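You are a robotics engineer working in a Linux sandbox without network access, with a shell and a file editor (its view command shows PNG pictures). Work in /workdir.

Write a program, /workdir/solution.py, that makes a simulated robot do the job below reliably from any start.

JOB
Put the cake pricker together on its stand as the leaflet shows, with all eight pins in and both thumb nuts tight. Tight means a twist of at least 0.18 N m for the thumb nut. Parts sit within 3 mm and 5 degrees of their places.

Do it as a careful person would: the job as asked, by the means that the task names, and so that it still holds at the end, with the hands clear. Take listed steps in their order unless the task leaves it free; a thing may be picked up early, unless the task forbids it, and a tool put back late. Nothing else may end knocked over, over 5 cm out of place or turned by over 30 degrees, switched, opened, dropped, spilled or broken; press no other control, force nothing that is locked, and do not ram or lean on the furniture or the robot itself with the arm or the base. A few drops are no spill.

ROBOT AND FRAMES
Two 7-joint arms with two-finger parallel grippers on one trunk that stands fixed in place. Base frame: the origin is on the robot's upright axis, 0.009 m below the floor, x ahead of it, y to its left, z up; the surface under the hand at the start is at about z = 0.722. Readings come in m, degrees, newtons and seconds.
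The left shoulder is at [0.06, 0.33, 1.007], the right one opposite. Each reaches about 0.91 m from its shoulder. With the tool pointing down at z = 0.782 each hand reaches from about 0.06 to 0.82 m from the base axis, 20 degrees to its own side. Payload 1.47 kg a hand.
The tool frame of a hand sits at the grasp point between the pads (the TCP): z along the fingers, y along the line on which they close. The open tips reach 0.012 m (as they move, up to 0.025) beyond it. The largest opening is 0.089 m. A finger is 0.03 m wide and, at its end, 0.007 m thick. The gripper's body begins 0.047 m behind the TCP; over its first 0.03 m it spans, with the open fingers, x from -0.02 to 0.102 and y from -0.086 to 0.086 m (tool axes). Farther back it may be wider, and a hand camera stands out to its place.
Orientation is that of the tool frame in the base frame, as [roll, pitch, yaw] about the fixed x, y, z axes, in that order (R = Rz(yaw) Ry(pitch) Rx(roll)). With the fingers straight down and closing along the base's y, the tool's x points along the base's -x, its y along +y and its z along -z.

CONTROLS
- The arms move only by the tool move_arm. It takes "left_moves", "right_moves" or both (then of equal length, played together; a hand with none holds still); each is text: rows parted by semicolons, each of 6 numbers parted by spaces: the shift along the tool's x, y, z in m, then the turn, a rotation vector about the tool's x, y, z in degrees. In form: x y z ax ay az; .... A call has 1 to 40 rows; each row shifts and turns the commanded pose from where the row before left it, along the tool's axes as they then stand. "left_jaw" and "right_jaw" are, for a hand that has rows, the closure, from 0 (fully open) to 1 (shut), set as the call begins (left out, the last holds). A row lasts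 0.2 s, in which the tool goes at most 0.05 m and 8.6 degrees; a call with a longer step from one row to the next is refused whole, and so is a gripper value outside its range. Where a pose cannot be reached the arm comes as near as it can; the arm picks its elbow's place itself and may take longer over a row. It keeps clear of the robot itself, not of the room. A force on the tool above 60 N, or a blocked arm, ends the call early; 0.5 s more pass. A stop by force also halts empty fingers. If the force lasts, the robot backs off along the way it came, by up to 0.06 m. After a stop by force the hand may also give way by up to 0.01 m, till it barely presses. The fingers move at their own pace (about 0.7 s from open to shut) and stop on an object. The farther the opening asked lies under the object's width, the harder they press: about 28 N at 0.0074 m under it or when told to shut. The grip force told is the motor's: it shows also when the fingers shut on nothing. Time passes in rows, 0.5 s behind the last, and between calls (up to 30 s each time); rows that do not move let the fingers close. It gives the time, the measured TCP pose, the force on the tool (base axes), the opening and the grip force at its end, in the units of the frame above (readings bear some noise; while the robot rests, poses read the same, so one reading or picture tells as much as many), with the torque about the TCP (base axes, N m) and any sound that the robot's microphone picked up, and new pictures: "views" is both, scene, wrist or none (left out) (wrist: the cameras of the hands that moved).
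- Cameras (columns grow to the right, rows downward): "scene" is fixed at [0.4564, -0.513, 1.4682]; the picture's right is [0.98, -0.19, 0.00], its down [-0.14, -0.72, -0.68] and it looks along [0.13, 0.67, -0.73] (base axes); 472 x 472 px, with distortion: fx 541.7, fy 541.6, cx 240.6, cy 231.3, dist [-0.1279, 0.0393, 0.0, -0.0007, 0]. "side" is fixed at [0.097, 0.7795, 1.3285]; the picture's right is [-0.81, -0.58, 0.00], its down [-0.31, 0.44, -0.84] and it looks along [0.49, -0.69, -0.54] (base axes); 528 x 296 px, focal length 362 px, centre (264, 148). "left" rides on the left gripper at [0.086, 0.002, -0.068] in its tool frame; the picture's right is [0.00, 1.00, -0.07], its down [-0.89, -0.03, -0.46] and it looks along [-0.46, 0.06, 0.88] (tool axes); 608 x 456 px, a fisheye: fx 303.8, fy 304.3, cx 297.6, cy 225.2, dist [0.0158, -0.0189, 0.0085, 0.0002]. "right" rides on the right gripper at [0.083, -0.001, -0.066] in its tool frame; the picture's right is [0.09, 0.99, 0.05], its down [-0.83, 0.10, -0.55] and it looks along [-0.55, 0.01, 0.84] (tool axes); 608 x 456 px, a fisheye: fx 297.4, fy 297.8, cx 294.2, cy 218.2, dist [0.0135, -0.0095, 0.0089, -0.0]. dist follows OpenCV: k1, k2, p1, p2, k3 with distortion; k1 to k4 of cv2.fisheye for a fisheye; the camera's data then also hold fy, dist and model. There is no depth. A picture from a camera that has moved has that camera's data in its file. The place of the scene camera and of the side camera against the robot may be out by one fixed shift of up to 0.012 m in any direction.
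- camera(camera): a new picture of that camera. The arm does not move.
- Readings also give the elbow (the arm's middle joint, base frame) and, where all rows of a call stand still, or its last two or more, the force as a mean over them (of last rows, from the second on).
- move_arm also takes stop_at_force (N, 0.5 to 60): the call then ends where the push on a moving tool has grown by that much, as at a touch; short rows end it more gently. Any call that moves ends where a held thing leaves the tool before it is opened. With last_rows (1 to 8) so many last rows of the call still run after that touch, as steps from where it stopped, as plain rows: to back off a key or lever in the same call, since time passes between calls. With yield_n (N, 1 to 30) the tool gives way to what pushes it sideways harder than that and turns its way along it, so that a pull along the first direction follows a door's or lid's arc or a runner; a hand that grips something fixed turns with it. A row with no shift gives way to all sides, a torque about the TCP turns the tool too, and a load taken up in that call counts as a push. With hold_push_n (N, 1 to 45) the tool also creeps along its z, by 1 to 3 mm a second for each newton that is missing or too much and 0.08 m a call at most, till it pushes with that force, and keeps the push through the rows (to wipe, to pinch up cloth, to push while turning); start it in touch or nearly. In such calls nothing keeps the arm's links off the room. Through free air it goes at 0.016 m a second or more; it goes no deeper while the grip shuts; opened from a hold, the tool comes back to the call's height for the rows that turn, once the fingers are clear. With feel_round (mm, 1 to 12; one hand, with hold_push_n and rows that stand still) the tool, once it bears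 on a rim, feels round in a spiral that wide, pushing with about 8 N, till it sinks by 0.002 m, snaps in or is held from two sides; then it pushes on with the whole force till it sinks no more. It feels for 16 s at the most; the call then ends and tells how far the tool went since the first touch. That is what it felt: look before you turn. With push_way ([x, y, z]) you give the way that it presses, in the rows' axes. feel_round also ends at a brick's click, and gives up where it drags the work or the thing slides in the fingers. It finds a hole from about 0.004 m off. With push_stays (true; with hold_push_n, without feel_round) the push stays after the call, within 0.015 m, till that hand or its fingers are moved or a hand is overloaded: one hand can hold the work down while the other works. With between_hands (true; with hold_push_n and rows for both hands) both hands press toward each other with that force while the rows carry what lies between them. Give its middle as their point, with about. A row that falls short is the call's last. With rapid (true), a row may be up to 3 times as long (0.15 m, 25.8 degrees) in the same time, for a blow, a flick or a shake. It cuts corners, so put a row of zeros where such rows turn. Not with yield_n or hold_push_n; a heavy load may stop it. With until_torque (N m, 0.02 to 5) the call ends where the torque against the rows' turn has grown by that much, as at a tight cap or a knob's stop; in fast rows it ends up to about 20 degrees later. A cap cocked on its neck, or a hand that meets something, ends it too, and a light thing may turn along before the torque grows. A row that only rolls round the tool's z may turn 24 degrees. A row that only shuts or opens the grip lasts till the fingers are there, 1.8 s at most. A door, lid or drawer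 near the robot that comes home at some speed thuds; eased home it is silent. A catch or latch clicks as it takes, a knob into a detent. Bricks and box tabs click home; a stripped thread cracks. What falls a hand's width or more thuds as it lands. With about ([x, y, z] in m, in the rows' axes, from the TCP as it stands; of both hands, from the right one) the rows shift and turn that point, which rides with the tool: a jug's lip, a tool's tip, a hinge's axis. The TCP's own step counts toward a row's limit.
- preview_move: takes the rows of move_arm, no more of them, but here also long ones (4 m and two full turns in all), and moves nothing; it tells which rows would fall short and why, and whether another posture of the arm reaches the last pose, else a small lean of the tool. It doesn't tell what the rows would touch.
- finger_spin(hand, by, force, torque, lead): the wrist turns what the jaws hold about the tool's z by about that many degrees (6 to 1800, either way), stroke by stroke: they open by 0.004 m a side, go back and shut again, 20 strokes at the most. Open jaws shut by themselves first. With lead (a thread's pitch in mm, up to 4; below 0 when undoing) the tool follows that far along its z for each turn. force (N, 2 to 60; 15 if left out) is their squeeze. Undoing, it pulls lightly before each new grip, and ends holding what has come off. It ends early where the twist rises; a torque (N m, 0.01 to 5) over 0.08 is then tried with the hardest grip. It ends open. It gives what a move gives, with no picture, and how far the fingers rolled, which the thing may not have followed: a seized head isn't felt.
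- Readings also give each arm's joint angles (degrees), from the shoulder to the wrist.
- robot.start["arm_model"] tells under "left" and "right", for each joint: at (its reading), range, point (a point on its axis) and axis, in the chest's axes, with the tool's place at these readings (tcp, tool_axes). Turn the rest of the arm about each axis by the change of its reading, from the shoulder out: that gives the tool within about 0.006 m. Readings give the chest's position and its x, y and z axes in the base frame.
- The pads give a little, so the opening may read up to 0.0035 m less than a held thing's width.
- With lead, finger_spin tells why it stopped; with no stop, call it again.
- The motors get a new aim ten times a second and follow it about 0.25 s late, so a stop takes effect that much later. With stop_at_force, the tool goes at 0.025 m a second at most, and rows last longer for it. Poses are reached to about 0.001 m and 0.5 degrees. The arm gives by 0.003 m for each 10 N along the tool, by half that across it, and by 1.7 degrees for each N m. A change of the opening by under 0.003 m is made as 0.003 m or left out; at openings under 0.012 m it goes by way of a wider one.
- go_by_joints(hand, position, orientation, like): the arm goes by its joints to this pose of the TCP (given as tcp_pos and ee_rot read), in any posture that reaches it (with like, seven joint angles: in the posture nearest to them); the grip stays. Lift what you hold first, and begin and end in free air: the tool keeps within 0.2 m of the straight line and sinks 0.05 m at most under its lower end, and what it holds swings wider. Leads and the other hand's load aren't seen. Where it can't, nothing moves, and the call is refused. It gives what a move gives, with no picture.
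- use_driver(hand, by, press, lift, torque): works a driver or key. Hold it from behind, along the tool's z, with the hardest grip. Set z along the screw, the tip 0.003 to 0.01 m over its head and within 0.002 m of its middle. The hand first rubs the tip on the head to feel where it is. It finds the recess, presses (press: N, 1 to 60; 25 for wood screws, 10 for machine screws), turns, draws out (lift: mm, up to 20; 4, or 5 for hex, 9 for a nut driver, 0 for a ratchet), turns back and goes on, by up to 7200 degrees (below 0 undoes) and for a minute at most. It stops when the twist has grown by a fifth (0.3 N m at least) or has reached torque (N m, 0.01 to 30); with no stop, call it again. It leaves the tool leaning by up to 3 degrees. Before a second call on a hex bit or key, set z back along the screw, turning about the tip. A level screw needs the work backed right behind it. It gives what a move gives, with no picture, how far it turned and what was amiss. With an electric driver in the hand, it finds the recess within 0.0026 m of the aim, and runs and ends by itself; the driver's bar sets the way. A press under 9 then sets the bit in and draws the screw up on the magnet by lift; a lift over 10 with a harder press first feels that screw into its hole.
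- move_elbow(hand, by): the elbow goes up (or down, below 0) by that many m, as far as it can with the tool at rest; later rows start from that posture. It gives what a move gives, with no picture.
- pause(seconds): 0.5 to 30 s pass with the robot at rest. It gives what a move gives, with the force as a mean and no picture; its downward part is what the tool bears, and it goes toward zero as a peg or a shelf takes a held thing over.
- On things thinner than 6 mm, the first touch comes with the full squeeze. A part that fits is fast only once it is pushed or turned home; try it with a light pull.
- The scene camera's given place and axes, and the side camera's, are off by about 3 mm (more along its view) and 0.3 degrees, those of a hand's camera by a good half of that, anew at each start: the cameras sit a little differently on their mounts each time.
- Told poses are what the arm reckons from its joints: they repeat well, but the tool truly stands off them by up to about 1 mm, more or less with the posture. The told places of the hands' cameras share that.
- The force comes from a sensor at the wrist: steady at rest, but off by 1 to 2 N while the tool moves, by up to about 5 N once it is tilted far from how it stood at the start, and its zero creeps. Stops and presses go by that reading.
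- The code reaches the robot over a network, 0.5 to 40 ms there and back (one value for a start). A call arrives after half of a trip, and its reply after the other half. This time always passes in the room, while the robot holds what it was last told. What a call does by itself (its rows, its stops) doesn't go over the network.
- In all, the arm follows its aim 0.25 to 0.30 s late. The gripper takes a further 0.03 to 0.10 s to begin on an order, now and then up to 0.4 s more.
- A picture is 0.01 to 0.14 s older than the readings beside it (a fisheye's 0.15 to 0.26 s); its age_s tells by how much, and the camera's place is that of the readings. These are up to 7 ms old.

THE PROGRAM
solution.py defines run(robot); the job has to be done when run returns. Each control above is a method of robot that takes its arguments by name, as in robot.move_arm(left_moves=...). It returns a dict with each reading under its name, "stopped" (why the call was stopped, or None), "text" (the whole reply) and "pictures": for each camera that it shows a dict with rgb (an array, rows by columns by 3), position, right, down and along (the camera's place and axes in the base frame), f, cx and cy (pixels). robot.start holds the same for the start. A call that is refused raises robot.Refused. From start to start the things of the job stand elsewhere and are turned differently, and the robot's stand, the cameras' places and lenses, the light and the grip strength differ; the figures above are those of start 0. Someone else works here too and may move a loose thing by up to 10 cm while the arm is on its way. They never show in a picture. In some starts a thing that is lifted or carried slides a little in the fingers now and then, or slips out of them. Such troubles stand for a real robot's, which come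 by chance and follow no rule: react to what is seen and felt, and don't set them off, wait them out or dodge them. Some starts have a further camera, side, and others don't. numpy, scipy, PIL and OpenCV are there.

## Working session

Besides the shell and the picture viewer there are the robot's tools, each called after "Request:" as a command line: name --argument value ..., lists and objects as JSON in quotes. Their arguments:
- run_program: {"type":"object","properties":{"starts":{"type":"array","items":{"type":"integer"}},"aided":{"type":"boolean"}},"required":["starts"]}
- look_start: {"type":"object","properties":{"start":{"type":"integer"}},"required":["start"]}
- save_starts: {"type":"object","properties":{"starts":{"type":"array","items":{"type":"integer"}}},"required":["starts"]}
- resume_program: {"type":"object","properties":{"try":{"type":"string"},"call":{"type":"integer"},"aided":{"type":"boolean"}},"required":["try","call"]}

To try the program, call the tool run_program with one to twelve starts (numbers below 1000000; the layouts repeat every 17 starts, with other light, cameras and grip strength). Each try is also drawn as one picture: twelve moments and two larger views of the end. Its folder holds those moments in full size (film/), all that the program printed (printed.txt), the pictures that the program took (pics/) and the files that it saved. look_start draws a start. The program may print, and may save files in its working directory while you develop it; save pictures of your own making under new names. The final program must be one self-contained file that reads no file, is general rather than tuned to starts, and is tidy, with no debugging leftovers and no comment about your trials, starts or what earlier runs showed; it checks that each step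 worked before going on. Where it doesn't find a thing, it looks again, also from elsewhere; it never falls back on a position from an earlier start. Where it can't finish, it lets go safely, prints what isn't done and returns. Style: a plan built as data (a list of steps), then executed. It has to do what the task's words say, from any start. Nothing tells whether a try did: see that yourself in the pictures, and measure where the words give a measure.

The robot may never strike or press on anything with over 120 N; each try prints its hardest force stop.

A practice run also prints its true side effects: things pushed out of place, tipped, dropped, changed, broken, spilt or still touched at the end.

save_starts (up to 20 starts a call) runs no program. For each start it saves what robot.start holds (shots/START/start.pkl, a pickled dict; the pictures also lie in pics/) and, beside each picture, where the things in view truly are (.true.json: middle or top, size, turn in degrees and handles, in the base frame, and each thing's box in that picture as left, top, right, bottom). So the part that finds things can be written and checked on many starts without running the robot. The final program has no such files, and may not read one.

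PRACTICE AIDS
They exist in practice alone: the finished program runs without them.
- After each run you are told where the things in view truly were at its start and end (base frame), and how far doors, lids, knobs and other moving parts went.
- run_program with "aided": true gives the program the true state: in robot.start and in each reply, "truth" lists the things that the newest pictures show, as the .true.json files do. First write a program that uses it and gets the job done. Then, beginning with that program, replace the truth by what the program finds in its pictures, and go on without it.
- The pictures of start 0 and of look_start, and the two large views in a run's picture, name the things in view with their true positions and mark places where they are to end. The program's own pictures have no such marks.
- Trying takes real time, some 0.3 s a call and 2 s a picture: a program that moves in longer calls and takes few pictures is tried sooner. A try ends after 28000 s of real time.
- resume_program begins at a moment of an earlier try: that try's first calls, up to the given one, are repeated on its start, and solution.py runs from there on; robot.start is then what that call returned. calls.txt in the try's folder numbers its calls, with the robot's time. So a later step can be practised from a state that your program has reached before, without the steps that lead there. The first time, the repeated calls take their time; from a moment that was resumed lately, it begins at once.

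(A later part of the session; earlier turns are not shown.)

```bash
cd /workdir; cat src/30_find.py src/40_hand.py
```

```text
# ---------------------------------------------------------------- finding the parts

def crossings(views, colour, least, most):
    """Points at which like patches of two or more views meet; least and most bound their radius."""
    marks = [(i, view.place, view.rays(px), spread) for i, view in enumerate(views)
             for px, spread in zip(*view.blobs(colour))]
    if len(marks) < 2:
        return []
    source, origin, ray, spread = (np.array(column) for column in zip(*marks))
    options = []
    for a, b in itertools.combinations(range(len(marks)), 2):
        cosine, base = ray[a] @ ray[b], origin[b] - origin[a]
        if source[a] == source[b] or cosine > 0.985:
            continue
        point = origin[a] + ray[a] * (base @ ray[a] - cosine * (base @ ray[b])) / (1 - cosine ** 2)
        depth = ((point - origin) * ray).sum(1)
        miss = norm(origin + ray * depth[:, None] - point)
        agree = (miss < 1.5 * MM + 0.007 * depth) & (spread * depth > least) & (spread * depth < most)
        if agree[a] and agree[b]:
            options.append((miss[agree].mean() / (3 * MM) - agree.sum(), np.flatnonzero(agree)))
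    points, used = [], set()
    for _, group in sorted(options, key=lambda option: option[0]):
        if used.isdisjoint(group):
            used.update(group)
            across = np.eye(3) - ray[group, :, None] * ray[group, None, :]
            points.append(np.linalg.solve(across.sum(0), np.einsum("nij,nj->i", across, origin[group])))
    return points


def match_pattern(points, pattern, stretch, limit):
    """The level pose of a flat pattern that covers most of the points, and how many it covers."""
    best, best_score = None, 0
    if len(points) < 4:
        return best, 0
    seen, model = points[:, 0] + 1j * points[:, 1], pattern[:, 0] + 1j * pattern[:, 1]
    for a, b in itertools.combinations(range(len(model)), 2):
        if abs(model[b] - model[a]) < np.abs(model).mean():
            continue
        factor = (seen[None] - seen[:, None]) / (model[b] - model[a])
        first, second = np.nonzero(np.abs(np.abs(factor) - 1) < stretch)
        if not len(first):
            continue
        factor = factor[first, second]
        middle = seen[first] - factor * model[a]
        miss = np.abs((middle[:, None] + factor[:, None] * model)[..., None] - seen).min(2) / limit
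        score = np.where(miss < 1, 1 - miss / len(model), 0).sum(1)
        k = score.argmax()
        if score[k] > best_score:
            place = (middle[k].real, middle[k].imag, points[:, 2].mean())
            best, best_score = Pose(place, turn(UP, np.degrees(np.angle(factor[k]))), [abs(factor[k])] * 3), score[k]
    return best, int(np.ceil(best_score))


def find_stand(views, height, size, free):
    """The empty stand, with its origin midway between the tops of its two cheeks."""
    best, best_share = None, 0.55
    for view in views:
        px, spread = view.blobs("teal", 60)
        places = view.on_plane(px, UP * (height - 0.43 * STAND_TOP * size[2]))
        radii = spread * norm(places - view.place)
        for a, b in itertools.combinations(places[(radii > 10 * MM) & (radii < 37 * MM)], 2):
            middle = (a + b) / 2 * FLAT + UP * height
            known = best is not None and best_share > 0.75 and norm(best.place - middle) < 0.02
            if 0.135 < norm(a - b) < 0.2 and not known:
                guess = Pose(middle, turn(UP, bearing(a - b) % 180), size)
                pose, share = fit_outline(STAND, guess, views, free, 0.015)
                if share > best_share:
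                    best, best_share = pose, share
    return best


def find_cover(views, height, size, free):
    """The cover, with its origin in the middle of its upper face."""
    best, best_share = None, 0.55
    for view in views:
        mask = cv2.morphologyEx(((view.teal > 0) & (view.free > 0)).astype(np.uint8), cv2.MORPH_OPEN, disc(3))
        contours = cv2.findContours(mask, cv2.RETR_EXTERNAL, cv2.CHAIN_APPROX_NONE)[0]
        patches = [view.on_plane(c[:, 0], UP * height)[:, :2] / MM for c in contours if cv2.contourArea(c) > 200]
        for a, b in itertools.combinations_with_replacement(patches, 2):
            middle, sides, angle = cv2.minAreaRect(np.vstack([a, b]).astype(np.float32))
            if 120 < max(sides) / size[0] < 185 and 42 < min(sides) / size[0] < 75:
                guess = Pose((*np.multiply(middle, MM), height), turn(UP, angle + 90 * (sides[0] < sides[1])), size)
                pose, share = fit_outline(COVER, guess, views, free, 0.01)
                if share > best_share:
                    best, best_share = pose, share
    return best


def plate_marks(view, place):
    """Pixels of what may be open holes of the white plate near a place, and of pin heads."""
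    holes, ground = view.spots(4.4 * MM / view.pixel_size(place))
    pale = ground[:, 2] > 0.78 * ground.max(1, initial=0)
    pale &= ground[:, 0] > 0.78 * ground.max(1, initial=0)
    return holes[pale], view.blobs("red")[0]


def plate_rim(view, pose):
    """The edges at which the plate's bright upper face ends against what lies below."""
    points, px, normals = silhouette(view, PLATE, pose)
    edges = view.sharpen_edges(px, normals)[0]
    edges, contrast = view.sharpen_edges(edges, normals, 2.5)
    brighter = sample(view.grey, edges - 2 * normals) > sample(view.grey, edges + 2 * normals)
    clear = brighter & (contrast > 25) & (points[:, 2] == 0)
    return Sighting(view, points[clear], edges[clear], normals[clear])


def match_holes(view, marks, pose, limit):
    """Pair the plate's holes with the marks: for open and for filled ones, the numbers and a sighting."""
    for points, px in zip((PIN_HOLES, PIN_HOLES + UP * HEAD_HEIGHT / 2), marks):
        index, match = pair_up(view.project(pose.at(points)), px, limit / view.pixel_size(pose.place))
        yield set(index.tolist()), point_sighting(view, points[index], px[match])


def filled_holes(view, pose):
    return list(match_holes(view, plate_marks(view, pose.place), pose, 3 * MM))[1][0]


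def fit_plate(guess, views, free, doubt=6 * MM):
    """Fit the plate by its holes, the heads of pins in them and its rim.

    Gives the pose, with its origin in the middle of the upper face, and the share of the holes that agree.
    """
    marks = [plate_marks(view, guess.place) for view in views]
    pose, x = guess, None
    for limit in (doubt, doubt, 2.5 * MM, 2.5 * MM):
        sightings, matched = [], set()
        for view, seen in zip(views, marks):
            for numbers, sighting in match_holes(view, seen, pose, limit):
                sightings.append(sighting)
                matched |= numbers
            if limit < doubt and norm(view.place - pose.place) < 0.3:
                sightings.append(plate_rim(view, pose))
        if len(matched) < 4:
            return guess, 0.0
        pose, x = adjust(guess, sightings, free, 3.0 if x is None else 0.7, x)
    return pose, len(matched) / len(PIN_HOLES)


def find_plate(views, height, size, free):
    best, best_score = None, 0.9
    for view in views:
        holes, heads = plate_marks(view, view.place * FLAT + UP * (1.2 * height - 0.2 * view.place[2]))
        points = np.vstack([view.on_plane(holes, UP * height), view.on_plane(heads, UP * (height + HEAD_HEIGHT / 2))])
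        points = points[np.argsort(norm(points - view.place))[:70]] * FLAT + UP * height
        found, count = match_pattern(points, np.vstack([PIN_HOLES, DOWEL_HOLES]) * size, 0.17, 3 * MM)
        if count >= 7:
            place = view.place + (found.place - view.place) / (found.size[0] if free[2] > 2 * MM else 1)
            pose, share = fit_plate(Pose(place, found.axes, size), views, free)
            if share + 0.01 * count > best_score:
                best, best_score = pose, share + 0.01 * count
    return best


def find_shaft(views, head, headings, slopes):
    """The direction in which a thin line runs from a pin's head, and how plainly it shows."""
    ways = np.array([toward(a) * np.cos(np.radians(b)) + UP * np.sin(np.radians(b)) for a in headings for b in slopes])
    points = head + ways[:, None] * np.geomspace(8, 47, 20)[:, None] * MM
    total, count = np.zeros(len(ways)), 6
    for view in views:
        px, size = view.project(points), view.pixel_size(head)
        across = unit((px[:, -1] - px[:, 0])[:, ::-1] * (1, -1))
        steps = np.array([-2.4, -1.1, 0, 1.1, 2.4]) * MM / size + (-1, 0, 0, 0, 1)
        level = np.log(sample(view.grey, px[:, :, None] + across[:, None, None] * steps[:, None]) + 20)
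        left, right = level[..., 1:4] - level[..., :1], level[..., 1:4] - level[..., 4:]
        ridge = np.sqrt(np.clip(left * right, 0, 4 * np.minimum(left ** 2, right ** 2))).mean(2)
        shown = view.is_free(px) & (norm(px - view.project(head)) * size > 0.7 * HEAD_WIDTH)
        total, count = total + (ridge / (ridge + 0.06) * shown).sum(1), count + shown.sum(1)
    return ways[(total / count).argmax()], (total / count).max()


def find_pin(views, head, floor, size):
    """The pose of a pin whose head is at a point, with z from its point to its head; upright if no shaft shows."""
    headings = np.arange(0, 360, 1.5)
    steepest = np.degrees(np.arcsin(np.clip((head[2] - floor) / SHAFT_LENGTH, 0.1, 1)))
    way, score = find_shaft(views, head, headings, np.arange(LYING_SLOPE, -steepest, -2))
    if steepest > 80 and (score < 0.36 or angle_between(way, -UP) < 15):
        return Pose(head, None, size)
    lying_way, lying_score = find_shaft(views, head, headings, [LYING_SLOPE])
    way = way if score > 1.3 * lying_score else lying_way
    return Pose(head, attitude(bearing(way), -angle_between(way, UP)), size)


def find_nuts(views, heights, size):
    """The thumb nuts on surfaces near these heights, best first, with origins in their upper faces."""
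    found, tried = [], []
    for view, level, height in itertools.product(views, (0.0, 0.15, -0.1), heights):
        px, spread = view.blobs("dark", 60, level)
        places = view.on_plane(px, UP * (height + 10 * MM))
        ranges = norm(places - view.place)
        for place in places[(np.abs(spread * ranges / size[0] - 14 * MM) < 5 * MM) & (ranges < 0.6)]:
            if any(norm((place - other) * FLAT) < apart for other, apart in tried):
                continue
            guess = Pose(place + UP * 5 * MM, None, size)
            pose, _ = fit_outline(NUT, guess, views, freedom(0.01, 0.006), 6 * MM)
            shares = sorted(fit_outline(NUT, pose, [v], freedom(0.5 * MM), 2 * MM)[1] for v in views)
            tried.append((place, 2 * MM))
            new = all(norm(pose.place - nut.place) > 15 * MM for _, nut in found)
            if new and shares[-1] > 0.75 and shares[-2:][0] > 0.5 and abs(pose.place[2] - guess.place[2]) < 12 * MM:
                found.append((sum(shares), pose))
                tried.append((pose.place, 15 * MM))
    return [nut for _, nut in sorted(found, key=lambda item: -item[0])]


# ---------------------------------------------------------------- the hands

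FULL_OPENING = 0.089
FINGER_HALF = 0.015
CAMERA_AT = np.array([0.085, 0.0, -0.067])


def attitude(heading, lean=0.0):
    """Tool axes with the camera side toward the heading and the fingers leaning that way from plumb."""
    return Rotation.from_euler("ZY", (heading, -lean), degrees=True).as_matrix() @ np.diag([1.0, -1.0, -1.0])


def tool_heading(axes):
    return bearing(axes[:, 1]) + 90


def tool_for(point, axes, held_at):
    """The tool pose that brings a point given in tool axes to a point in the room."""
    return Pose(point - axes @ np.asarray(held_at, float), axes)


def pinch(point, heading, lean, width):
    """The tool pose for a grip of this width at a point, with the fingers' lowest edge level with it."""
    inset = np.clip(1.5 * MM / np.tan(np.radians(max(abs(lean), 1))), min(width / 4, 6 * MM), FINGER_HALF)
    inset *= min(1, (60 - abs(lean)) / 20)
    side = 1 if lean >= 0 else -1
    corner = (-side * FINGER_HALF, 0, tip_reach(width))
    return tool_for(point - toward(heading) * side * inset, attitude(heading, lean), corner)


def upright_lean(held):
    """The lean of the tool at which a held part stands upright."""
    return np.degrees(np.arctan2(held.axes[0, 2], -held.axes[2, 2]))


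@cache
def gripper_hull(opening):
    """Points on the outside of the fingers, their linkage, the camera and the wrist (tool axes)."""
    gap, tip = opening / 2 / MM, tip_reach(opening) / MM
    parts = [box((20, 60, 102), (-24, 0, 24), (-47, -95)), cylinder(46, range(-200, -79, 20)),
             cylinder(100, (-215,)), cylinder(116, (-250,))]
    for side in (-1, 1):
        for back, outer in ((0, 7), (8, 8), (16, 12), (26, 15), (38, 22), (50, 34), (72, 52)):
            half = 15 if back < 50 else 20
            parts.append(box(np.linspace(-half, half, 5), (side * gap, side * (gap + outer)), (tip - back,)))
    return np.vstack(parts)


def crowding(tool, opening, obstacles):
    """A cost that grows as the gripper at this pose comes near the obstacles."""
    gap = clearance(tool.at(gripper_hull(opening)), obstacles) / MM
    return max(0, 12 - gap) + 15 * max(0, 4 - gap)


class Hand:
    """One arm with its gripper and camera. Its aim is the pose last commanded."""

    def __init__(self, robot, side):
        self.robot, self.side = robot, side
        self.sign = 1 if side == "left" else -1
        self.reply = robot.start
        self.aim, self.taken_at = self.pose, None
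        self.mount, self.gains = np.zeros(3), np.ones(3, np.float32)
        model = robot.start["arm_model"][side]
        joints = np.array(model["point"])
        self.shoulder = joints[0] + robot.start["chest position"]
        self.span = norm(joints[3] - joints[0]) + norm(joints[4] - joints[3])
        wrist, along = model["tcp"] - joints[5], np.array(model["axis"][6])
        self.wrist_offset, self.tool_length = norm(np.cross(wrist, along)), abs(wrist @ along)

    def reading(self, name):
        return self.reply[f"{self.side}_{name}"]

    @property
    def pose(self):
        axes = Rotation.from_euler("xyz", self.reading("ee_rot"), degrees=True).as_matrix()
        return Pose(self.reading("tcp_pos"), axes)

    @property
    def width(self):
        return self.reading("width")

    @property
    def force(self):
        return np.array(self.reading("contact_force"))

    def outward(self, point):
        return bearing(point - self.shoulder)

    def wrist_turn(self, pose):
        return wrap(tool_heading(pose.axes) - self.outward(pose.place))

    def spare_reach(self, pose):
        """How much farther the arm could stretch with the tool at this pose; negative if out of reach."""
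        flange = (pose.at((0, 0, -self.tool_length)) - self.shoulder) @ pose.axes
        return self.span - np.hypot(flange[2], norm(flange[:2]) - self.wrist_offset)

    def within_reach(self, pose):
        """The pose, drawn toward the shoulder at its height if it is too far out."""
        for _ in range(5):
            pose = pose.shifted(toward(self.outward(pose.place)) * min(0, self.spare_reach(pose) - 0.5 * MM))
        return pose

    def strain(self, pose):
        """A cost that grows as a pose nears the end of the arm's reach or of the wrist's range."""
        spare = self.spare_reach(pose) / MM
        return (max(0, 15 - spare) + 200 * max(0, 2 - spare)
                + 0.02 * abs(self.wrist_turn(pose)) + 2 * max(0, abs(self.wrist_turn(pose)) - 135))

    def call(self, control, **arguments):
        self.reply = getattr(self.robot, control)(**arguments)
        return self.reply

    def view(self):
        """The picture in the last reply."""
        return View(self.reply["pictures"][self.side], self.pose, self.width).corrected(self.mount, self.gains)

    def path(self, goals, step):
        """Poses a row apart that lead through the goals, turning the wrist the way its range allows."""
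        poses, here = [], self.aim
        wrist = self.sign * self.reading("joint angles")[6]
        wrist += wrap(self.wrist_turn(here) - wrist)
        for goal in goals:
            swing = wrap(tool_heading(goal.axes) - tool_heading(here.axes))
            if abs(swing) > 20:
                swing = self.wrist_turn(goal) - wrist + self.outward(goal.place) - self.outward(here.place)
            wrist += swing - self.outward(goal.place) + self.outward(here.place)
            rest = turn_vector((turn(UP, swing) @ here.axes).T @ goal.axes)
            count = max(1, int(np.ceil(max(norm(goal.place - here.place) / step, (abs(swing) + norm(rest)) / 8))))
            for t in np.arange(1, count + 1) / count:
                axes = turn(UP, swing * t) @ here.axes @ turn(rest, norm(rest) * t)
                poses.append(self.within_reach(Pose(here.place + t * (goal.place - here.place), axes)))
            here = goal
        return poses

    def play(self, poses, opening=None, look=False, **options):
        """Run through the poses, one a row; tells whether a touch or the like ended it early."""
        for first in range(0, len(poses), 40):
            rows = []
            for pose in poses[first:first + 40]:
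                row = np.append(self.aim.local(pose.place), turn_vector(self.aim.axes.T @ pose.axes))
                rows.append(" ".join(f"{value:.6f}" for value in row))
                self.aim = pose
            arguments = {f"{self.side}_moves": "; ".join(rows), **options}
            if opening is not None:
                arguments[f"{self.side}_jaw"] = float(np.clip(1 - opening / FULL_OPENING, 0, 1))
            if look and first + 40 >= len(poses):
                arguments["views"] = "wrist"
            if self.call("move_arm", **arguments)["stopped"]:
                self.aim = self.pose
                return True
        return False

    def move(self, *goals, step=0.04, opening=None, look=False):
        """Move through free air and come to rest."""
        goals = goals or [self.aim]
        for _ in range(3):
            poses = self.path(goals, step)
            if self.play(poses + poses[-1:] * 2, opening, look):
                raise Setback(f"the {self.side} hand was stopped: {self.reply['stopped']}")
            if norm(self.pose.at(CAMERA_AT) - self.aim.at(CAMERA_AT)) < 2.5 * MM:
                return
            self.aim, goals = self.pose, goals[-1:]
            if norm(self.force) > 8:
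                break
        raise Setback(f"the {self.side} hand did not reach its pose")

    def look(self, *goals, step=0.04, opening=None):
        self.move(*goals, step=step, opening=opening, look=True)
        return self.view()

    def feel(self, goal, force, step=0.002):
        """Move gently toward a goal; tells whether something was touched on the way."""
        before = self.force
        return self.play(self.path([goal] * 3, step), stop_at_force=force) or norm(self.force - before) > force

    def weigh(self):
        """The downward force that the tool bears at rest."""
        return -self.call("pause", seconds=1.0)[f"{self.side}_mean force"][2]

    def set_opening(self, opening):
        self.play([self.aim] * 3, opening)

    def grip(self, width, name):
        self.set_opening(0)
        self.taken_at = self.aim
        if abs(self.width - width) > 1.5 * MM + 0.06 * width:
            raise Setback(f"the {self.side} hand did not get a proper hold of the {name}")

    @property
    def holds(self):
        return self.taken_at is not None and self.width > 1.5 * MM

    def release(self, rise=0.035):
        """Open the fingers a little and draw them up and away."""
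        self.set_opening(self.width + 8 * MM)
        self.taken_at = None
        self.move(self.aim.raised(rise), step=0.015)

    def spin(self, angle, torque):
        """Screw the nut between the fingers on by an angle at most; tells whether it resisted with the torque."""
        stopped = self.call("finger_spin", hand=self.side, by=angle, force=15, torque=torque, lead=0.8)["stopped"]
        self.aim = self.pose
        if stopped and "twist" not in stopped:
            raise Setback(f"the {self.side} hand was stopped: {stopped}")
        return bool(stopped)

    def raise_elbow(self):
        try:
            self.call("move_elbow", hand=self.side, by=0.3)
        except self.robot.Refused:
            pass
```

```bash
cd /workdir; cat src/50_job.py src/70_plan.py
```

```text
# ---------------------------------------------------------------- the workplace

# Rounds of looks over the table: for each hand, places of the TCP (x, y) and leans.
SWEEPS = ({"right": ((0.57, -0.32, 28), (0.64, -0.08, 32)), "left": ((0.58, 0.48, 28), (0.62, 0.22, 32))},
          {"left": ((0.70, 0.12, 38), (0.71, 0.42, 36)), "right": ((0.72, -0.32, 38), (0.72, -0.10, 40))},
          {"right": ((0.46, -0.02, 12), (0.45, -0.30, 12)), "left": ((0.45, 0.42, 12), (0.46, 0.14, 12))})

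# The stand and the flat parts that are stacked on it, with the heights of their origins above its top.
Layer = namedtuple("Layer", "name shape level fit find")
STAND_LAYER = Layer("stand", STAND, 0.0, partial(fit_outline, STAND), find_stand)
PLATE_LAYER = Layer("pin plate", PLATE, PLATE_LEVEL, fit_plate, find_plate)
COVER_LAYER = Layer("cover", COVER, COVER_LEVEL, partial(fit_outline, COVER), find_cover)

ANY_WAY = freedom(0.01, 0.01, 5, 5)
ON_THE_LEVEL = freedom(0.01, 0.5 * MM, 0, 5)
IN_PLAIN_SIGHT = np.array([0.039, 0.0, 0.117])


class Workplace:
    """What is known of the table and the parts, and how the hands get about and look."""

    def __init__(self, robot):
        self.hands = {side: Hand(robot, side) for side in ("left", "right")}
        self.table = np.mean([hand.pose.place[2] for hand in self.hands.values()]) - 0.3
        self.size = np.ones(3)
        self.stand, self.top, self.filled = None, STAND_LAYER, set()
        self.loose, self.pins, self.strays, self.nuts, self.block = {}, [], [], [], []
        self.screwed_on, self.attempt, self.tried = set(), 0, []

    @property
    def tall(self):
        return self.size[2]

    @property
    def travel_height(self):
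        return self.table + 0.035 + 0.165 * self.tall

    @property
    def open_spot(self):
        """A point on the open table in front of the stand."""
        return self.stand.at((0, 0.135, 0)) * FLAT + UP * self.table

    def home(self, layer):
        """The pose of a layer on the stand."""
        return self.stand.raised(layer.level * self.tall)

    def obstacles(self):
        found = self.block + [(self.stand, corners) for corners in ASSEMBLY + COVERING * (self.top is COVER_LAYER)]
        if self.loose.get("cover"):
            found += [(self.loose["cover"], corners) for corners in (*COVER.solids, KNOB)]
        return found

    def hazard(self, tool, opening, obstacles):
        """A cost that grows as the gripper nears the obstacles, or its camera or the wrist the table."""
        hull = gripper_hull(opening)
        height = (tool.at(hull[hull[:, 2] < -0.04])[:, 2].min() - self.table) / MM
        return crowding(tool, opening, obstacles) + max(0, 30 - height) + 15 * max(0, 12 - height)

    # ---- getting about

    def rest(self, hand):
        place = np.array([0.40, 0.56 * hand.sign, self.table + 0.28])
        if norm(hand.aim.place - place) > 0.1:
            hand.move(*self.route(hand, Pose(place, attitude(hand.outward(place)))))
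            hand.raise_elbow()

    def clear_hands(self):
        for hand in sorted(self.hands.values(), key=lambda hand: -hand.aim.place[2]):
            self.rest(hand)

    def take_turn(self, hand):
        """Send the other hand to its resting place."""
        for other in self.hands.values():
            if other is not hand:
                self.rest(other)

    def way_up(self, pose):
        """Poses that lead to the travelling height and an easy lean: first straight up, then also back."""
        rise = max(0, self.travel_height - pose.place[2])
        first, lean = min(rise, 0.04), 180 - pose.tilt
        back = pose.axes[:, 2] * FLAT * min(1.2, -1.8 * pose.axes[2, 2])
        top = pose.raised(rise).shifted(-back * (rise - first))
        if lean > 45:
            return [pose.raised(first), top.turned(turn(np.cross(UP, pose.axes[:, 2]), lean - 40))]
        return [pose.raised(first), top] if rise > MM else []

    def route(self, hand, goal):
        """Poses that lead to a goal over everything that stands on the table."""
        here = hand.aim
        if norm((goal.place - here.place) * FLAT) < 0.015 and norm(turn_vector(here.axes.T @ goal.axes)) < 12:
            return [goal]
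        return self.way_up(here) + self.way_up(goal)[::-1] + [goal]

    def go_and_look(self, hand, goal, opening=None):
        self.take_turn(hand)
        return hand.look(*self.route(hand, goal), opening=opening)

    def nearest_hand(self, point):
        return min(self.hands.values(), key=lambda hand: norm(hand.shoulder - point))

    # ---- finding the parts

    def sweep(self, looks):
        views = []
        for side, places in looks.items():
            hand, own = self.hands[side], []
            self.clear_hands()
            for x, y, lean in places:
                place = np.array([x, y, self.table + 0.27])
                goal = Pose(place, attitude(hand.outward(place) / 2, lean))
                own.append(hand.look(*self.route(hand, goal), opening=FULL_OPENING))
            if not hand.mount.any():
                hand.mount, hand.gains = mount_error(own), colour_gains(own)
            views += [view.corrected(hand.mount, hand.gains) for view in own]
        return views

    def survey(self):
        """Look over the table, from further places as long as something is missing."""
        views = []
        for looks in SWEEPS:
            views += self.sweep(looks)
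            heads = np.reshape(crossings(views, "red", 4.3 * MM, 8.5 * MM), (-1, 3))
            seen = self.track_stand(views) if self.stand is not None else self.measure_stand(views, heads)
            if seen and self.take_stock(views, heads):
                return
        if not seen:
            raise Setback(f"the {self.top.name} is not to be seen")

    def measure_stand(self, views, heads):
        """Find the stand for the first time, and from it the table's height and the parts' size."""
        if not len(heads):
            return False
        level = np.abs(heads[:, None, 2] - heads[None, :, 2]) < 4 * MM
        height = np.median(heads[level[level.sum(1).argmax()], 2]) - HEAD_HEIGHT / 2
        unknown = freedom(0.02, 0.02, 0, 10, 0.1, 0.1)
        stand = find_stand(views, height, self.size, unknown)
        if stand is None:
            return False
        self.table = stand.place[2] - STAND_TOP * stand.size[2]
        hand = self.nearest_hand(stand.place)
        close = self.go_and_look(hand, tool_for(stand.place, attitude(hand.outward(stand.place), 15), IN_PLAIN_SIGHT))
        stand, share = fit_outline(STAND, stand, views + [close], unknown)
        if min(share, fit_outline(STAND, stand, [close], ON_THE_LEVEL)[1]) < 0.55:
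            return False
        self.stand, self.size = stand, stand.size
        self.table = stand.place[2] - STAND_TOP * self.tall
        return True

    def take_stock(self, views, heads):
        """Note where the parts lie that are still to be put on; tells whether all were found."""
        self.loose = {layer.name: layer.find(views, self.table + 0.026 * self.tall, self.size, freedom(0.02, 0.01, 2, 10))
                      for layer in (PLATE_LAYER, COVER_LAYER) if layer.level > self.top.level}
        if self.top is not COVER_LAYER:
            self.sort_pins(heads)
        levels = [self.table + 4 * MM] + [self.stand.place[2], self.home(COVER_LAYER).place[2]] * (self.attempt > 0)
        nuts = [nut for nut in find_nuts(views, levels, self.size)
                if norm((self.stand.at(STUDS) - nut.place) * FLAT).min() > 8 * MM]
        self.nuts = nuts[:len(STUDS) - len(self.screwed_on)]
        return (None not in self.loose.values() and len(self.nuts) + len(self.screwed_on) == len(STUDS)
                and len(self.pins) + len(self.strays) + len(self.filled) >= len(PIN_HOLES))

    def sort_pins(self, heads):
        """Tell the pins that are still upright at their block from those that have strayed."""
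        plate = self.home(PLATE_LAYER)
        known = [pin.place for pin in self.pins]
        seated = plate.at(PIN_HOLES[sorted(self.filled)] + UP * HEAD_HEIGHT / 2)
        self.pins, self.strays = [], []
        for head in heads:
            level = abs(head[2] - self.stand.place[2] - HEAD_HEIGHT / 2) < 9 * MM
            if level and (self.top is STAND_LAYER or any(norm(head - place) < 5 * MM for place in known)):
                self.pins.append(Pose(head, None, self.size))
            elif self.table - 3 * MM < head[2] < plate.place[2] + 0.06 and np.all(norm(seated - head) > 9 * MM):
                self.strays.append(head)
        heads = np.reshape([pin.place for pin in self.pins], (-1, 3))
        block, count = match_pattern(heads, BLOCK_HOLES * self.size, 0.1, 5 * MM)
        if count >= 4 and not self.filled:
            spread = block.local(heads) / MM
            low, high = spread.min(0) - 15, spread.max(0) + 15
            self.block = [(block, box((low[0], high[0]), (low[1], high[1]), (-100, -4)))]

    def track_stand(self, views):
        """Note where the stand is now, judged by the topmost part on it; tells whether that was seen."""
        guess = self.home(self.top)
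        pose, share = self.top.fit(guess, views, ON_THE_LEVEL)
        if share < 0.55:
            pose = self.top.find(views, guess.place[2], self.size, ON_THE_LEVEL)
        if pose is not None:
            self.stand = Pose(self.stand.place + pose.place - guess.place, turn(UP, pose.heading % 180), self.size)
        return pose is not None

    def watch(self, hand, lean=0, opening=None):
        """Take a close look at the stand, from higher up first if it is not where it was."""
        for rise in (0, 0.12, 0):
            point = self.home(self.top).place
            goal = tool_for(point, attitude(hand.outward(point), lean), IN_PLAIN_SIGHT)
            goal = goal.raised(rise + max(0, point[2] + 0.04 + 0.073 * self.tall - goal.place[2]))
            view = self.go_and_look(hand, goal, opening)
            if self.track_stand([view]) and not rise and norm(self.home(self.top).place - point) < 0.03:
                return view
        raise Setback(f"the {self.top.name} is not where it was")


# ---------------------------------------------------------------- the plan

Step = namedtuple("Step", "title action arguments", defaults=((),))
ATTEMPTS = 6


def make_plan():
    plan = [Step("find the parts", Job.survey),
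            Step("put the pin plate on the stand", Job.mount, (PLATE_LAYER,))]
    for row, holes in (("back", BACK_ROW), ("front", FRONT_ROW)):
        plan += [Step(f"put pin {n} into the {row} row", Job.insert_pin, (hole,)) for n, hole in enumerate(holes, 1)]
    plan.append(Step("put the cover on the pins", Job.mount, (COVER_LAYER,)))
    plan += [Step(f"screw on thumb nut {stud + 1}", Job.screw_on, (stud,)) for stud in range(len(STUDS))]
    plan += [Step(f"tighten thumb nut {stud + 1}", Job.tighten, (stud,)) for stud in range(len(STUDS))]
    return plan + [Step("take the hands clear", Job.clear_hands)]


def succeeds(robot, title, action, *arguments):
    try:
        action(*arguments)
    except (Setback, robot.Refused) as trouble:
        print(f"Could not {title}: {trouble}.")
        return False
    return True


def carry_out(robot, job, step):
    """Try a step a few times, with empty hands and a new look over the table in between."""
    job.tried = []
    for job.attempt in range(ATTEMPTS):
        if job.attempt and step.action is not Job.survey:
            succeeds(robot, "find the parts again", job.survey)
        if succeeds(robot, step.title, step.action, job, *step.arguments):
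            return True
        succeeds(robot, "let go", job.let_go)
    return False


def run(robot):
    job, plan = Job(robot), make_plan()
    for number, step in enumerate(plan):
        if not carry_out(robot, job, step):
            succeeds(robot, "take the hands clear", job.clear_hands)
            print("Not done: " + "; ".join(step.title for step in plan[number:]) + ".")
            return
    print("The cake pricker is put together.")
```

```bash
cd /workdir; cat src/60_steps.py
```

```text
# ---------------------------------------------------------------- the steps

# How a flat part is handled: the width gripped, the room left round it, where on it and from which
# headings it may be gripped, and how far it slides down its guides.
Handling = namedtuple("Handling", "width room points headings travel")
HANDLING = {"pin plate": Handling(PLATE_WIDTH, 12 * MM, box((0, -20, 20), (0,), (-6,)), (0, 180), DOWEL_HEIGHT),
            "cover": Handling(KNOB_WIDTH, 20 * MM, box((0,), (0,), (15,)), range(0, 360, 15), STUD_HEIGHT - HEAD_HEIGHT)}

# How a round part is handled: the width gripped, the height of its origin over its underside, how far
# above that the fingers end, their opening beforehand, and the turns of the hand that are worth trying.
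Kind = namedtuple("Kind", "name shape width height lift opening swings")
PIN_KIND = Kind("pin", HEAD, HEAD_WIDTH, HEAD_HEIGHT / 2, 1.2 * MM, 21 * MM, (0, -25, 25, -50, 50))
NUT_KIND = Kind("thumb nut", NUT, NUT_WIDTH, NUT_HEIGHT, 2.5 * MM, 40 * MM, range(-120, 121, 10))

# Twists in N m: at which a nut bears on the cover, the most that it is given, and by which it is proved tight.
SNUG, FIRMEST, PROOFS = 0.1, 0.38, (0.25, 0.2)

Grasp = namedtuple("Grasp", "part hand heading lean")


def alike(a, b):
    return (a.hand is b.hand and norm(a.part.place - b.part.place) < 0.01
            and abs(wrap(a.heading - b.heading)) < 24 and abs(a.lean - b.lean) < 15)


def squared(held):
    """The pose in the tool frame that a round part takes when the fingers close on it."""
    axis = unit(held.axes[:, 2] * (1, 0, 1))
    return Pose(held.place * (1, 0, 1), np.array([np.cross((0, 1, 0), axis), (0, 1, 0), axis]).T, held.size)


class Job(Workplace):
    """The steps of the assembly. Each ends with a check and raises Setback if that fails."""

    # ---- the plate and the cover

    def mount(self, layer):
        hand, held = self.fetch_flat(layer)
        self.lower_flat(layer, hand, held)
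        hand.release()
        home = self.home(layer)
        view = self.go_and_look(hand, tool_for(home.place, attitude(hand.outward(home.place)), IN_PLAIN_SIGHT))
        pose, share = layer.fit(home, [view], freedom(0.01, 0.005, 1.5, 5))
        if share < 0.55 or norm(pose.at(STUDS) - home.at(STUDS)).max() > 5 * MM:
            raise Setback(f"the {layer.name} does not sit in its place")
        self.top = layer
        del self.loose[layer.name]
        self.track_stand([view])

    def seat(self, layer, hand, held):
        """The tool pose at which the held part is in its place, whichever way round is easier."""
        home = self.home(layer)
        tools = [ORIGIN.carried(held, home.turned(turn(UP, angle))) for angle in (0, 180)]
        return min(tools, key=lambda tool: hand.strain(tool.raised(0.025)))

    def fetch_flat(self, layer):
        """Pick up the plate or the cover; gives the hand and the part's pose in its tool frame."""
        part, handling = self.loose.get(layer.name), HANDLING[layer.name]
        if part is None:
            raise Setback(f"the {layer.name} is not to be seen")
        width = handling.width * self.size[0]
        opening = width + handling.room
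        obstacles = [obstacle for obstacle in self.obstacles() if obstacle[0] is not part]
        options = []
        for hand, point, heading, lean in itertools.product(self.hands.values(), handling.points * self.size,
                                                            handling.headings, range(0, 50, 8)):
            grip = pinch(point, heading, lean, width)
            take, put = grip.carried(ORIGIN, part), self.seat(layer, hand, ORIGIN.carried(grip, ORIGIN))
            cost = hand.strain(take.raised(0.04)) + hand.strain(put.raised(0.025)) + crowding(take, opening, obstacles)
            options.append((cost + 0.4 * lean + 0.4 * abs(point[0]) / MM + 4 * abs(toward(heading)[0]), hand, grip))
        _, hand, grip = cheapest(options)
        view = self.go_and_look(hand, grip.carried(ORIGIN, part).raised(0.06), opening)
        part, share = layer.fit(part, [view], ANY_WAY, 0.01)
        if share < 0.7:
            raise Setback(f"the {layer.name} is not where it was")
        if part.tilt < 2:
            part = layer.fit(Pose(part.place, turn(UP, part.heading), self.size), [view], freedom(0.01, 0.01, 0, 5))[0]
        self.reach_round(hand, grip.carried(ORIGIN, part), 0.035, 2 * MM)
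        held = part.carried(hand.pose, ORIGIN)
        hand.grip(width, layer.name)
        return hand, held

    def reach_round(self, hand, tool, above, slack):
        """Lower the open fingers round a part; they may touch down within some slack of the pose."""
        hand.move(tool.raised(above))
        if hand.feel(tool, 3, 0.003):
            if hand.pose.place[2] > tool.place[2] + slack:
                raise Setback(f"the {hand.side} fingers met something on their way down")
            hand.move(hand.aim.raised(MM))

    def past_the_load(self, hand, view, seat):
        """A tool pose from which the camera sees most of the stand past the part that is held."""
        home, options = self.home(self.top), []
        marks = np.vstack([solid * (share, 1, 1) for solid in self.top.shape.solids for share in (1, 0.8, 0.5)])
        for swing, ahead, aside in itertools.product(range(-90, 91, 30), (0.02, 0.045, 0.07, 0.1), (0, -0.07, 0.07)):
            heading = tool_heading(seat.axes) + swing
            shift = UP * 0.05 - ahead * toward(heading) + aside * toward(heading + 90)
            tool = hand.within_reach(seat.turned(turn(UP, swing), home.place).shifted(shift))
            seen = view.sees(home.carried(tool, view.tool).at(marks)).mean()
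            slant = norm((tool.at(CAMERA_AT) - home.place) * FLAT)
            options.append((0.01 * hand.strain(tool.raised(-0.05)) + 2 * slant + 5 * max(0, shift[0]) - seen, tool))
        return cheapest(options)[1]

    def check_load(self, layer, view, held):
        """Measure how a part sits in the hand, and leave what it hides out of the view."""
        part, share = layer.fit(held.carried(ORIGIN, view.tool), [view], freedom(0.005, 0.003, 2, 3), 8 * MM)
        if share < 0.55:
            raise Setback(f"the {layer.name} has shifted in the fingers")
        view.hide(part.at(layer.shape.solids[0] * (1.02, 1.07, 1)))
        return part.carried(view.tool, ORIGIN)

    def lower_flat(self, layer, hand, held):
        """Lower the held plate or cover over its guides until it rests at its full depth."""
        hand.move(hand.aim.raised(0.03), step=0.01)
        view = hand.look(*self.way_up(hand.aim))
        held = self.check_load(layer, view, held)
        above = HANDLING[layer.name].travel * self.tall + 5 * MM
        for offset in (np.zeros(3), *search_pattern(1.2, 1.3, 1.3)):
            view = self.go_and_look(hand, self.past_the_load(hand, view, self.seat(layer, hand, held)))
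            held = self.check_load(layer, view, held)
            if not self.track_stand([view]):
                raise Setback(f"the {self.top.name} is not where it was")
            seat = self.seat(layer, hand, held).shifted(offset)
            hand.move(seat.raised(0.045), seat.raised(above), step=0.02)
            if not hand.feel(seat.raised(-6 * MM), 6, 1.5 * MM):
                raise Setback(f"the {layer.name} met nothing where it should rest")
            if hand.pose.place[2] < seat.place[2] + 3 * MM:
                return
            hand.move(hand.aim.raised(0.02), step=0.005)
        raise Setback(f"the {layer.name} does not go down")

    # ---- round parts

    def height_of(self, kind, part):
        """How far a round part's origin is above what it stands or lies on."""
        return kind.width / 2 * self.size[0] if part.tilt > 45 else kind.height * self.tall

    def hold_upright(self, goal, hand, held):
        """The cost and the easiest tool pose for holding a round part upright at a goal over the stand."""
        lean, options = upright_lean(held), []
        for swing in (0,) if lean > -1 else (-135, -90, 90, 135):
            tool = tool_for(goal, attitude(hand.outward(goal) + swing, lean), held.place)
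            cost = hand.strain(tool.raised(0.05)) + 0.2 * abs(swing) + 0.3 * abs(lean) + 3 * max(0, lean - 70)
            if not -1 < lean < 45:
                cost += self.hazard(tool, PIN_KIND.opening, self.obstacles())
            options.append((cost, tool))
        return cheapest(options)

    def hold_flat(self, hand, held):
        """The cost and the tool pose for laying a pin on the open table in front of the stand."""
        spot, lean = self.open_spot + UP * HEAD_WIDTH / 2, upright_lean(held)
        heading = hand.outward(spot) - hand.sign * (125 if lean > 0 else -55)
        tool = tool_for(spot, attitude(heading, lean - np.sign(lean) * (90 + LYING_SLOPE)), held.place)
        return hand.strain(tool.raised(0.06)) + self.hazard(tool, PIN_KIND.opening, self.obstacles()), tool

    def choose_grasp(self, kind, parts, put, obstacles):
        """The cost and the easiest way to take one of some round parts and to put it somewhere.

        A part that lies on its side is gripped across its axis; ways that have failed are shunned.
        """
        options = [(np.inf, None)]
        for part, hand in itertools.product(parts, self.hands.values()):
            lying, around = part.tilt > 20, obstacles(part)
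            foot = part.place - UP * (self.height_of(kind, part) - kind.lift)
            for lean in range(-32, 49, 8) if lying else range(0, 53, 4):
                for swing in (0, -25, 25, 180, 155, -155) if lying else kind.swings:
                    heading = swing + (bearing(part.axes[:, 2]) if lying else hand.outward(foot))
                    grasp, take = Grasp(part, hand, heading, lean), pinch(foot, heading, lean, kind.width)
                    cost = put(hand, squared(part.carried(take, ORIGIN)))[0] + hand.strain(take.raised(0.06))
                    cost += 0.3 * abs(lean) + lying * abs(wrap(swing, 180))
                    cost += 30 * sum(alike(grasp, other) for other in self.tried)
                    if cost < 1000:
                        options.append((cost + self.hazard(take, kind.opening, around), grasp))
        return cheapest(options)

    def pick_up(self, kind, grasp):
        """Grip a loose round part after feeling for the surface under it; gives its pose in the tool frame."""
        if grasp is None:
            raise Setback(f"no {kind.name} is to be seen within reach")
        self.tried.append(grasp)
        part, hand, heading, lean = grasp
        height, grip_at = self.height_of(kind, part), partial(pinch, heading=heading, lean=lean, width=kind.width)
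        views = [self.go_and_look(hand, grip_at(part.place + UP * (rise - height)), kind.opening) for rise in (0.115, 0.035)]
        found = fit_outline(kind.shape, part, views, freedom(0.005, 0.002))[0]
        found, share = fit_outline(kind.shape, found, views[1:], freedom(0.002), 2 * MM)
        if share < 0.42:
            raise Setback(f"the {kind.name} is not where it was")
        tool = grip_at(found.place - UP * height)
        hand.move(tool.raised(0.019))
        hand.feel(tool.raised(-6 * MM), 3)
        error = hand.pose.at(gripper_hull(kind.opening))[:, 2].min() - (found.place[2] - height)
        if error > max(height - 6 * MM, 4 * MM):
            raise Setback(f"the {hand.side} fingers met something on their way down")
        if abs(error) < 4 * MM:
            found = fit_outline(kind.shape, found.raised(error), views[1:], freedom(0.005), 3 * MM)[0]
        hand.move(grip_at(found.place - UP * (height - kind.lift - error * (error >= 4 * MM))))
        held = squared(found.carried(hand.aim, ORIGIN))
        hand.grip(kind.width * self.size[0], kind.name)
        return held

    # ---- the pins

    def round_the_pin(self, pin):
        room = box((-5, 5), (-5, 5), (-20, 5))
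        return [(other, room) for other in self.pins if other is not pin] + self.obstacles() * (pin not in self.pins)

    def draw_pin(self, grasp):
        """Grip a pin that stands at the block by its head; gives its pose in the tool frame."""
        if grasp is None:
            raise Setback("no pin is to be seen within reach")
        self.tried.append(grasp)
        pin, hand, heading, lean = grasp
        tool = pinch(pin.place + UP * 0.035 - 0.015 * toward(heading), heading, lean, HEAD_WIDTH)
        found, share = fit_outline(HEAD, pin, [self.go_and_look(hand, tool, PIN_KIND.opening)], freedom(0.005), 4 * MM)
        self.pins.remove(pin)
        if share < 0.65:
            raise Setback("the pin is not where it was")
        depth = self.height_of(PIN_KIND, found) - PIN_KIND.lift
        self.reach_round(hand, pinch(found.place - UP * depth, heading, lean, HEAD_WIDTH), 0.016, 3.5 * MM)
        held = squared(found.carried(hand.aim, ORIGIN))
        hand.grip(HEAD_WIDTH * self.size[0], "pin")
        return held

    def free_pin(self, hand, held):
        """Lift a gripped pin clear; one that lies with its shaft under the plate is first drawn out sideways."""
        pin, length = held.carried(ORIGIN, hand.aim), SHAFT_LENGTH * self.tall + 0.012
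        shaft = pin.at(box((0,), (0,), range(-55, 0, 10)))
        if pin.tilt > 45 and clearance(shaft + UP * 0.01, [(self.stand, ASSEMBLY[1])]) < 4 * MM:
            hand.move(hand.aim.raised(6 * MM))
            hand.feel(hand.aim.shifted(pin.axes[:, 2] * FLAT * length), 3, 0.004)
        hand.move(hand.aim.raised(length), step=0.012)

    def inspect_stray(self, head):
        """The pose of a stray pin, from close looks round it; None if there is no pin."""
        hand = self.nearest_hand(head)
        place = head * FLAT + UP * (self.travel_height - 0.03) - 0.02 * toward(hand.outward(head))
        poses = [Pose(place, attitude(hand.outward(head) + swing)) for swing in (-75, 0, 75)]
        views = [self.go_and_look(hand, poses[0], FULL_OPENING)] + [hand.look(pose) for pose in poses[1:]]
        heads = [point for point in crossings(views, "red", 4.3 * MM, 8.5 * MM) if norm(point - head) < 0.02]
        for view in views * bool(head[2] < self.stand.place[2]):
            view.hide(self.home(PLATE_LAYER).at(PLATE.solids[0] * (1.02, 1.07, 1)))
        return find_pin(views, min(heads, key=lambda point: norm(point - head)), self.table, self.size) if heads else None

    def lay_out(self, pin):
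        """Lay a pin that lies awkwardly on the open table, pointing a handy way."""
        _, grasp = self.choose_grasp(PIN_KIND, [pin], self.hold_flat, self.round_the_pin)
        held = self.pick_up(PIN_KIND, grasp)
        hand = grasp.hand
        _, tool = self.hold_flat(hand, held)
        self.free_pin(hand, held)
        hand.move(*self.route(hand, tool.raised(0.02)))
        hand.feel(tool.raised(-5 * MM), 2.5)
        self.strays.append(hand.pose.at(held.place))
        hand.release()

    def choose_stray(self, put):
        """A grasp for a stray pin, if there is one; unless it stands or lies handily, it is laid out first."""
        laid_out = False
        while self.strays:
            pin = self.inspect_stray(self.strays.pop())
            if pin is None:
                continue
            cost, grasp = self.choose_grasp(PIN_KIND, [pin], put, self.round_the_pin)
            if pin.tilt < 20 or laid_out or cost < 55 and norm(pin.place - self.open_spot) < 0.02:
                return grasp
            self.lay_out(pin)
            laid_out = True
        return None

    def insert_pin(self, hole):
        """Fetch a pin, a stray one first, find the hole with its point and let it slide home."""
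        if hole in self.filled:
            return
        length, studs = SHAFT_LENGTH * self.tall, STUD_HEIGHT * self.tall
        over_studs = PIN_HOLES[hole] + UP * (HEAD_HEIGHT / 2 + STUD_HEIGHT)
        put = partial(self.hold_upright, self.home(PLATE_LAYER).at(over_studs))
        grasp = self.choose_stray(put) if self.attempt < 4 or not self.pins else None
        if grasp:
            held = self.pick_up(PIN_KIND, grasp)
        else:
            _, grasp = self.choose_grasp(PIN_KIND, self.pins, put, self.round_the_pin)
            held = self.draw_pin(grasp)
        hand, lean = grasp.hand, min(abs(upright_lean(held)), 32)
        self.free_pin(hand, held)
        self.watch(hand, lean)
        seat = self.hold_upright(self.home(PLATE_LAYER).at(over_studs), hand, held)[1].raised(-studs)
        above = seat.raised(length + studs + 0.012)
        hand.move(*self.route(hand, above) if grasp.part.tilt > 20 else [above], seat.raised(length + 0.011), step=0.02)
        for offset in search_pattern(1.5, 7, 3.5):
            tool = seat.shifted(turn(UP, tool_heading(seat.axes)) @ offset)
            if offset.any():
                hand.move(hand.aim.raised(3 * MM), tool.raised(hand.aim.place[2] + 2 * MM - tool.place[2]), step=0.003)
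            if not hand.feel(tool.raised(length - 6 * MM), 2.5, MM):
                break
        else:
            raise Setback("the pin does not find its hole")
        clear_of_studs = hole in range(2, 6) and grasp.part.tilt < 20
        hand.feel(tool.raised(0.013 if clear_of_studs else studs + 2 * MM), 3, 0.004)
        hand.release()
        self.filled |= filled_holes(self.watch(hand, lean, NUT_KIND.opening), self.home(PLATE_LAYER))
        if hole not in self.filled:
            raise Setback("the pin does not sit in its hole")

    # ---- the thumb nuts

    def stud(self, number):
        """The point at which a stud comes through the cover."""
        return self.home(COVER_LAYER).at(STUDS[number])

    def round_the_nut(self, nut):
        """The obstacles near a nut; behind the stand the leaflet may lean close beyond it."""
        found = self.obstacles() + [(other, NUT.solids[0]) for other in self.nuts if other is not nut]
        if nut.place[0] > self.stand.place[0] + 0.05 and abs(nut.place[1] - self.stand.place[1]) < 0.3:
            wall = Pose(nut.place + (0.055, 0, 0), turn((0, 1, 0), 25))
            found.append((wall, box((0, 200), (-200, 200), (-50, 300))))
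        return found

    def start_nut(self, number):
        """Set a nut on a stud with a small turn, and make sure with a light pull that its thread has caught."""
        _, grasp = self.choose_grasp(NUT_KIND, self.nuts, partial(self.hold_upright, self.stud(number)), self.round_the_nut)
        held = self.pick_up(NUT_KIND, grasp)
        self.nuts.remove(grasp.part)
        hand = grasp.hand
        view = self.watch(hand, grasp.lean)
        nut, share = fit_outline(NUT, held.carried(ORIGIN, view.tool), [view], freedom(0.003), 3 * MM)
        if share < 0.5:
            raise Setback("the thumb nut has shifted in the fingers")
        stud, tip = self.stud(number), (STUD_HEIGHT + PLATE_LEVEL - COVER_LEVEL) * self.tall
        seat = view.tool.turned(turn(UP, hand.outward(stud) + 10 - tool_heading(view.tool.axes)), nut.place)
        seat = seat.shifted(stud + UP * NUT_HEIGHT * self.tall - nut.place)
        hand.move(seat.raised(0.06), seat.raised(tip + 9 * MM), step=0.02)
        for offset in search_pattern(1.3, 4, 2.7):
            shift = turn(UP, hand.outward(stud)) @ offset
            hand.move(seat.shifted(shift).raised(hand.aim.place[2] - seat.place[2]))
            unloaded = hand.weigh()
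            if not hand.feel(seat.shifted(shift), 4, MM):
                raise Setback("the thumb nut met nothing where the stud should be")
            pressed = hand.aim.raised(-0.7 * MM)
            hand.move(*(pressed.turned(turn(UP, -angle), stud + shift) for angle in range(0, 21, 4)))
            hand.move(hand.aim.raised(6 * MM), step=0.002)
            if hand.weigh() > unloaded + 0.8:
                break
        else:
            raise Setback("the thumb nut does not catch the thread")
        hand.feel(hand.aim.raised(-9 * MM), 3, MM)
        hand.release()

    def look_at_stud(self, hand, number):
        """Bring open fingers over a stud; gives the gap under the nut on it, or None if there is none."""
        stud, height = self.stud(number), NUT_HEIGHT * self.tall
        tool = pinch(stud, hand.outward(stud), 0, NUT_WIDTH)
        view = hand.look(*self.route(hand, tool.raised(0.07)), tool.raised(0.04), opening=NUT_KIND.opening)
        guess = Pose(stud + UP * (height + 3 * MM), None, self.size)
        nut, share = fit_outline(NUT, guess, [view], freedom(0.3 * MM, 0.01))
        return nut.place[2] - stud[2] - height if share > 0.45 else None

    def reach_nut(self, number):
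        """Bring open fingers straight down round the nut on a stud; gives the hand."""
        hand = self.nearest_hand(self.stud(number))
        self.watch(hand, opening=NUT_KIND.opening)
        gap = self.look_at_stud(hand, number)
        if gap is None:
            raise Setback("the thumb nut is not on its stud")
        self.reach_round(hand, hand.aim.raised(max(gap, 0) + 3.5 * MM - 0.04), NUT_HEIGHT, 2 * MM)
        return hand

    def screw_on(self, number):
        """Start a nut on a stud, unless one is there already, and spin it down until it bears on the cover."""
        hand = self.nearest_hand(self.stud(number))
        if self.attempt:
            self.watch(hand)
        if not self.attempt or self.look_at_stud(hand, number) is None:
            self.start_nut(number)
        hand = self.reach_nut(number)
        bears = any(hand.spin(1080, SNUG) for _ in range(5))
        hand.release()
        if not bears:
            raise Setback("the thumb nut does not come to bear on the cover")
        self.screwed_on.add(number)

    def tighten(self, number):
        """Twist a nut home, pressing the stand to the table so that it stays put; then try the twist."""
        hand = self.reach_nut(number)
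        ready = hand.aim
        for _ in range(2):
            hand.set_opening(0)
            twist = [ready.raised(-3.5 * MM).turned(turn(UP, -angle)) for angle in (0, 0, *range(0, 61, 3))]
            hand.play(twist, until_torque=FIRMEST)
            hand.play([hand.aim.raised(ready.place[2] - hand.aim.place[2])] * 3, NUT_KIND.opening)
            hand.move(ready)
        proved = next((torque for torque in PROOFS if hand.spin(8, torque)), None)
        hand.release()
        if proved is None:
            raise Setback(f"the thumb nut still turns under {PROOFS[-1]} N m")
        print(f"Thumb nut {number + 1} holds against a twist of {proved} N m.")

    # ---- after a setback

    def let_go(self):
        """Set down what a hand holds where it was taken, feeling for the hole if it came out of one."""
        for hand in self.hands.values():
            if hand.holds and norm(hand.aim.place - hand.taken_at.place) > 5 * MM:
                hand.move(*self.route(hand, hand.taken_at.raised(0.07)))
                for offset in search_pattern(1.5, 2.7, 2.7):
                    tool = hand.taken_at.shifted(offset)
                    hand.move(tool.raised(hand.aim.place[2] + 2 * MM - tool.place[2]))
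                    hand.feel(tool, 3)
                    if hand.aim.place[2] < tool.place[2] + 0.02:
                        break
            if hand.holds:
                hand.release()
            hand.taken_at = None
```

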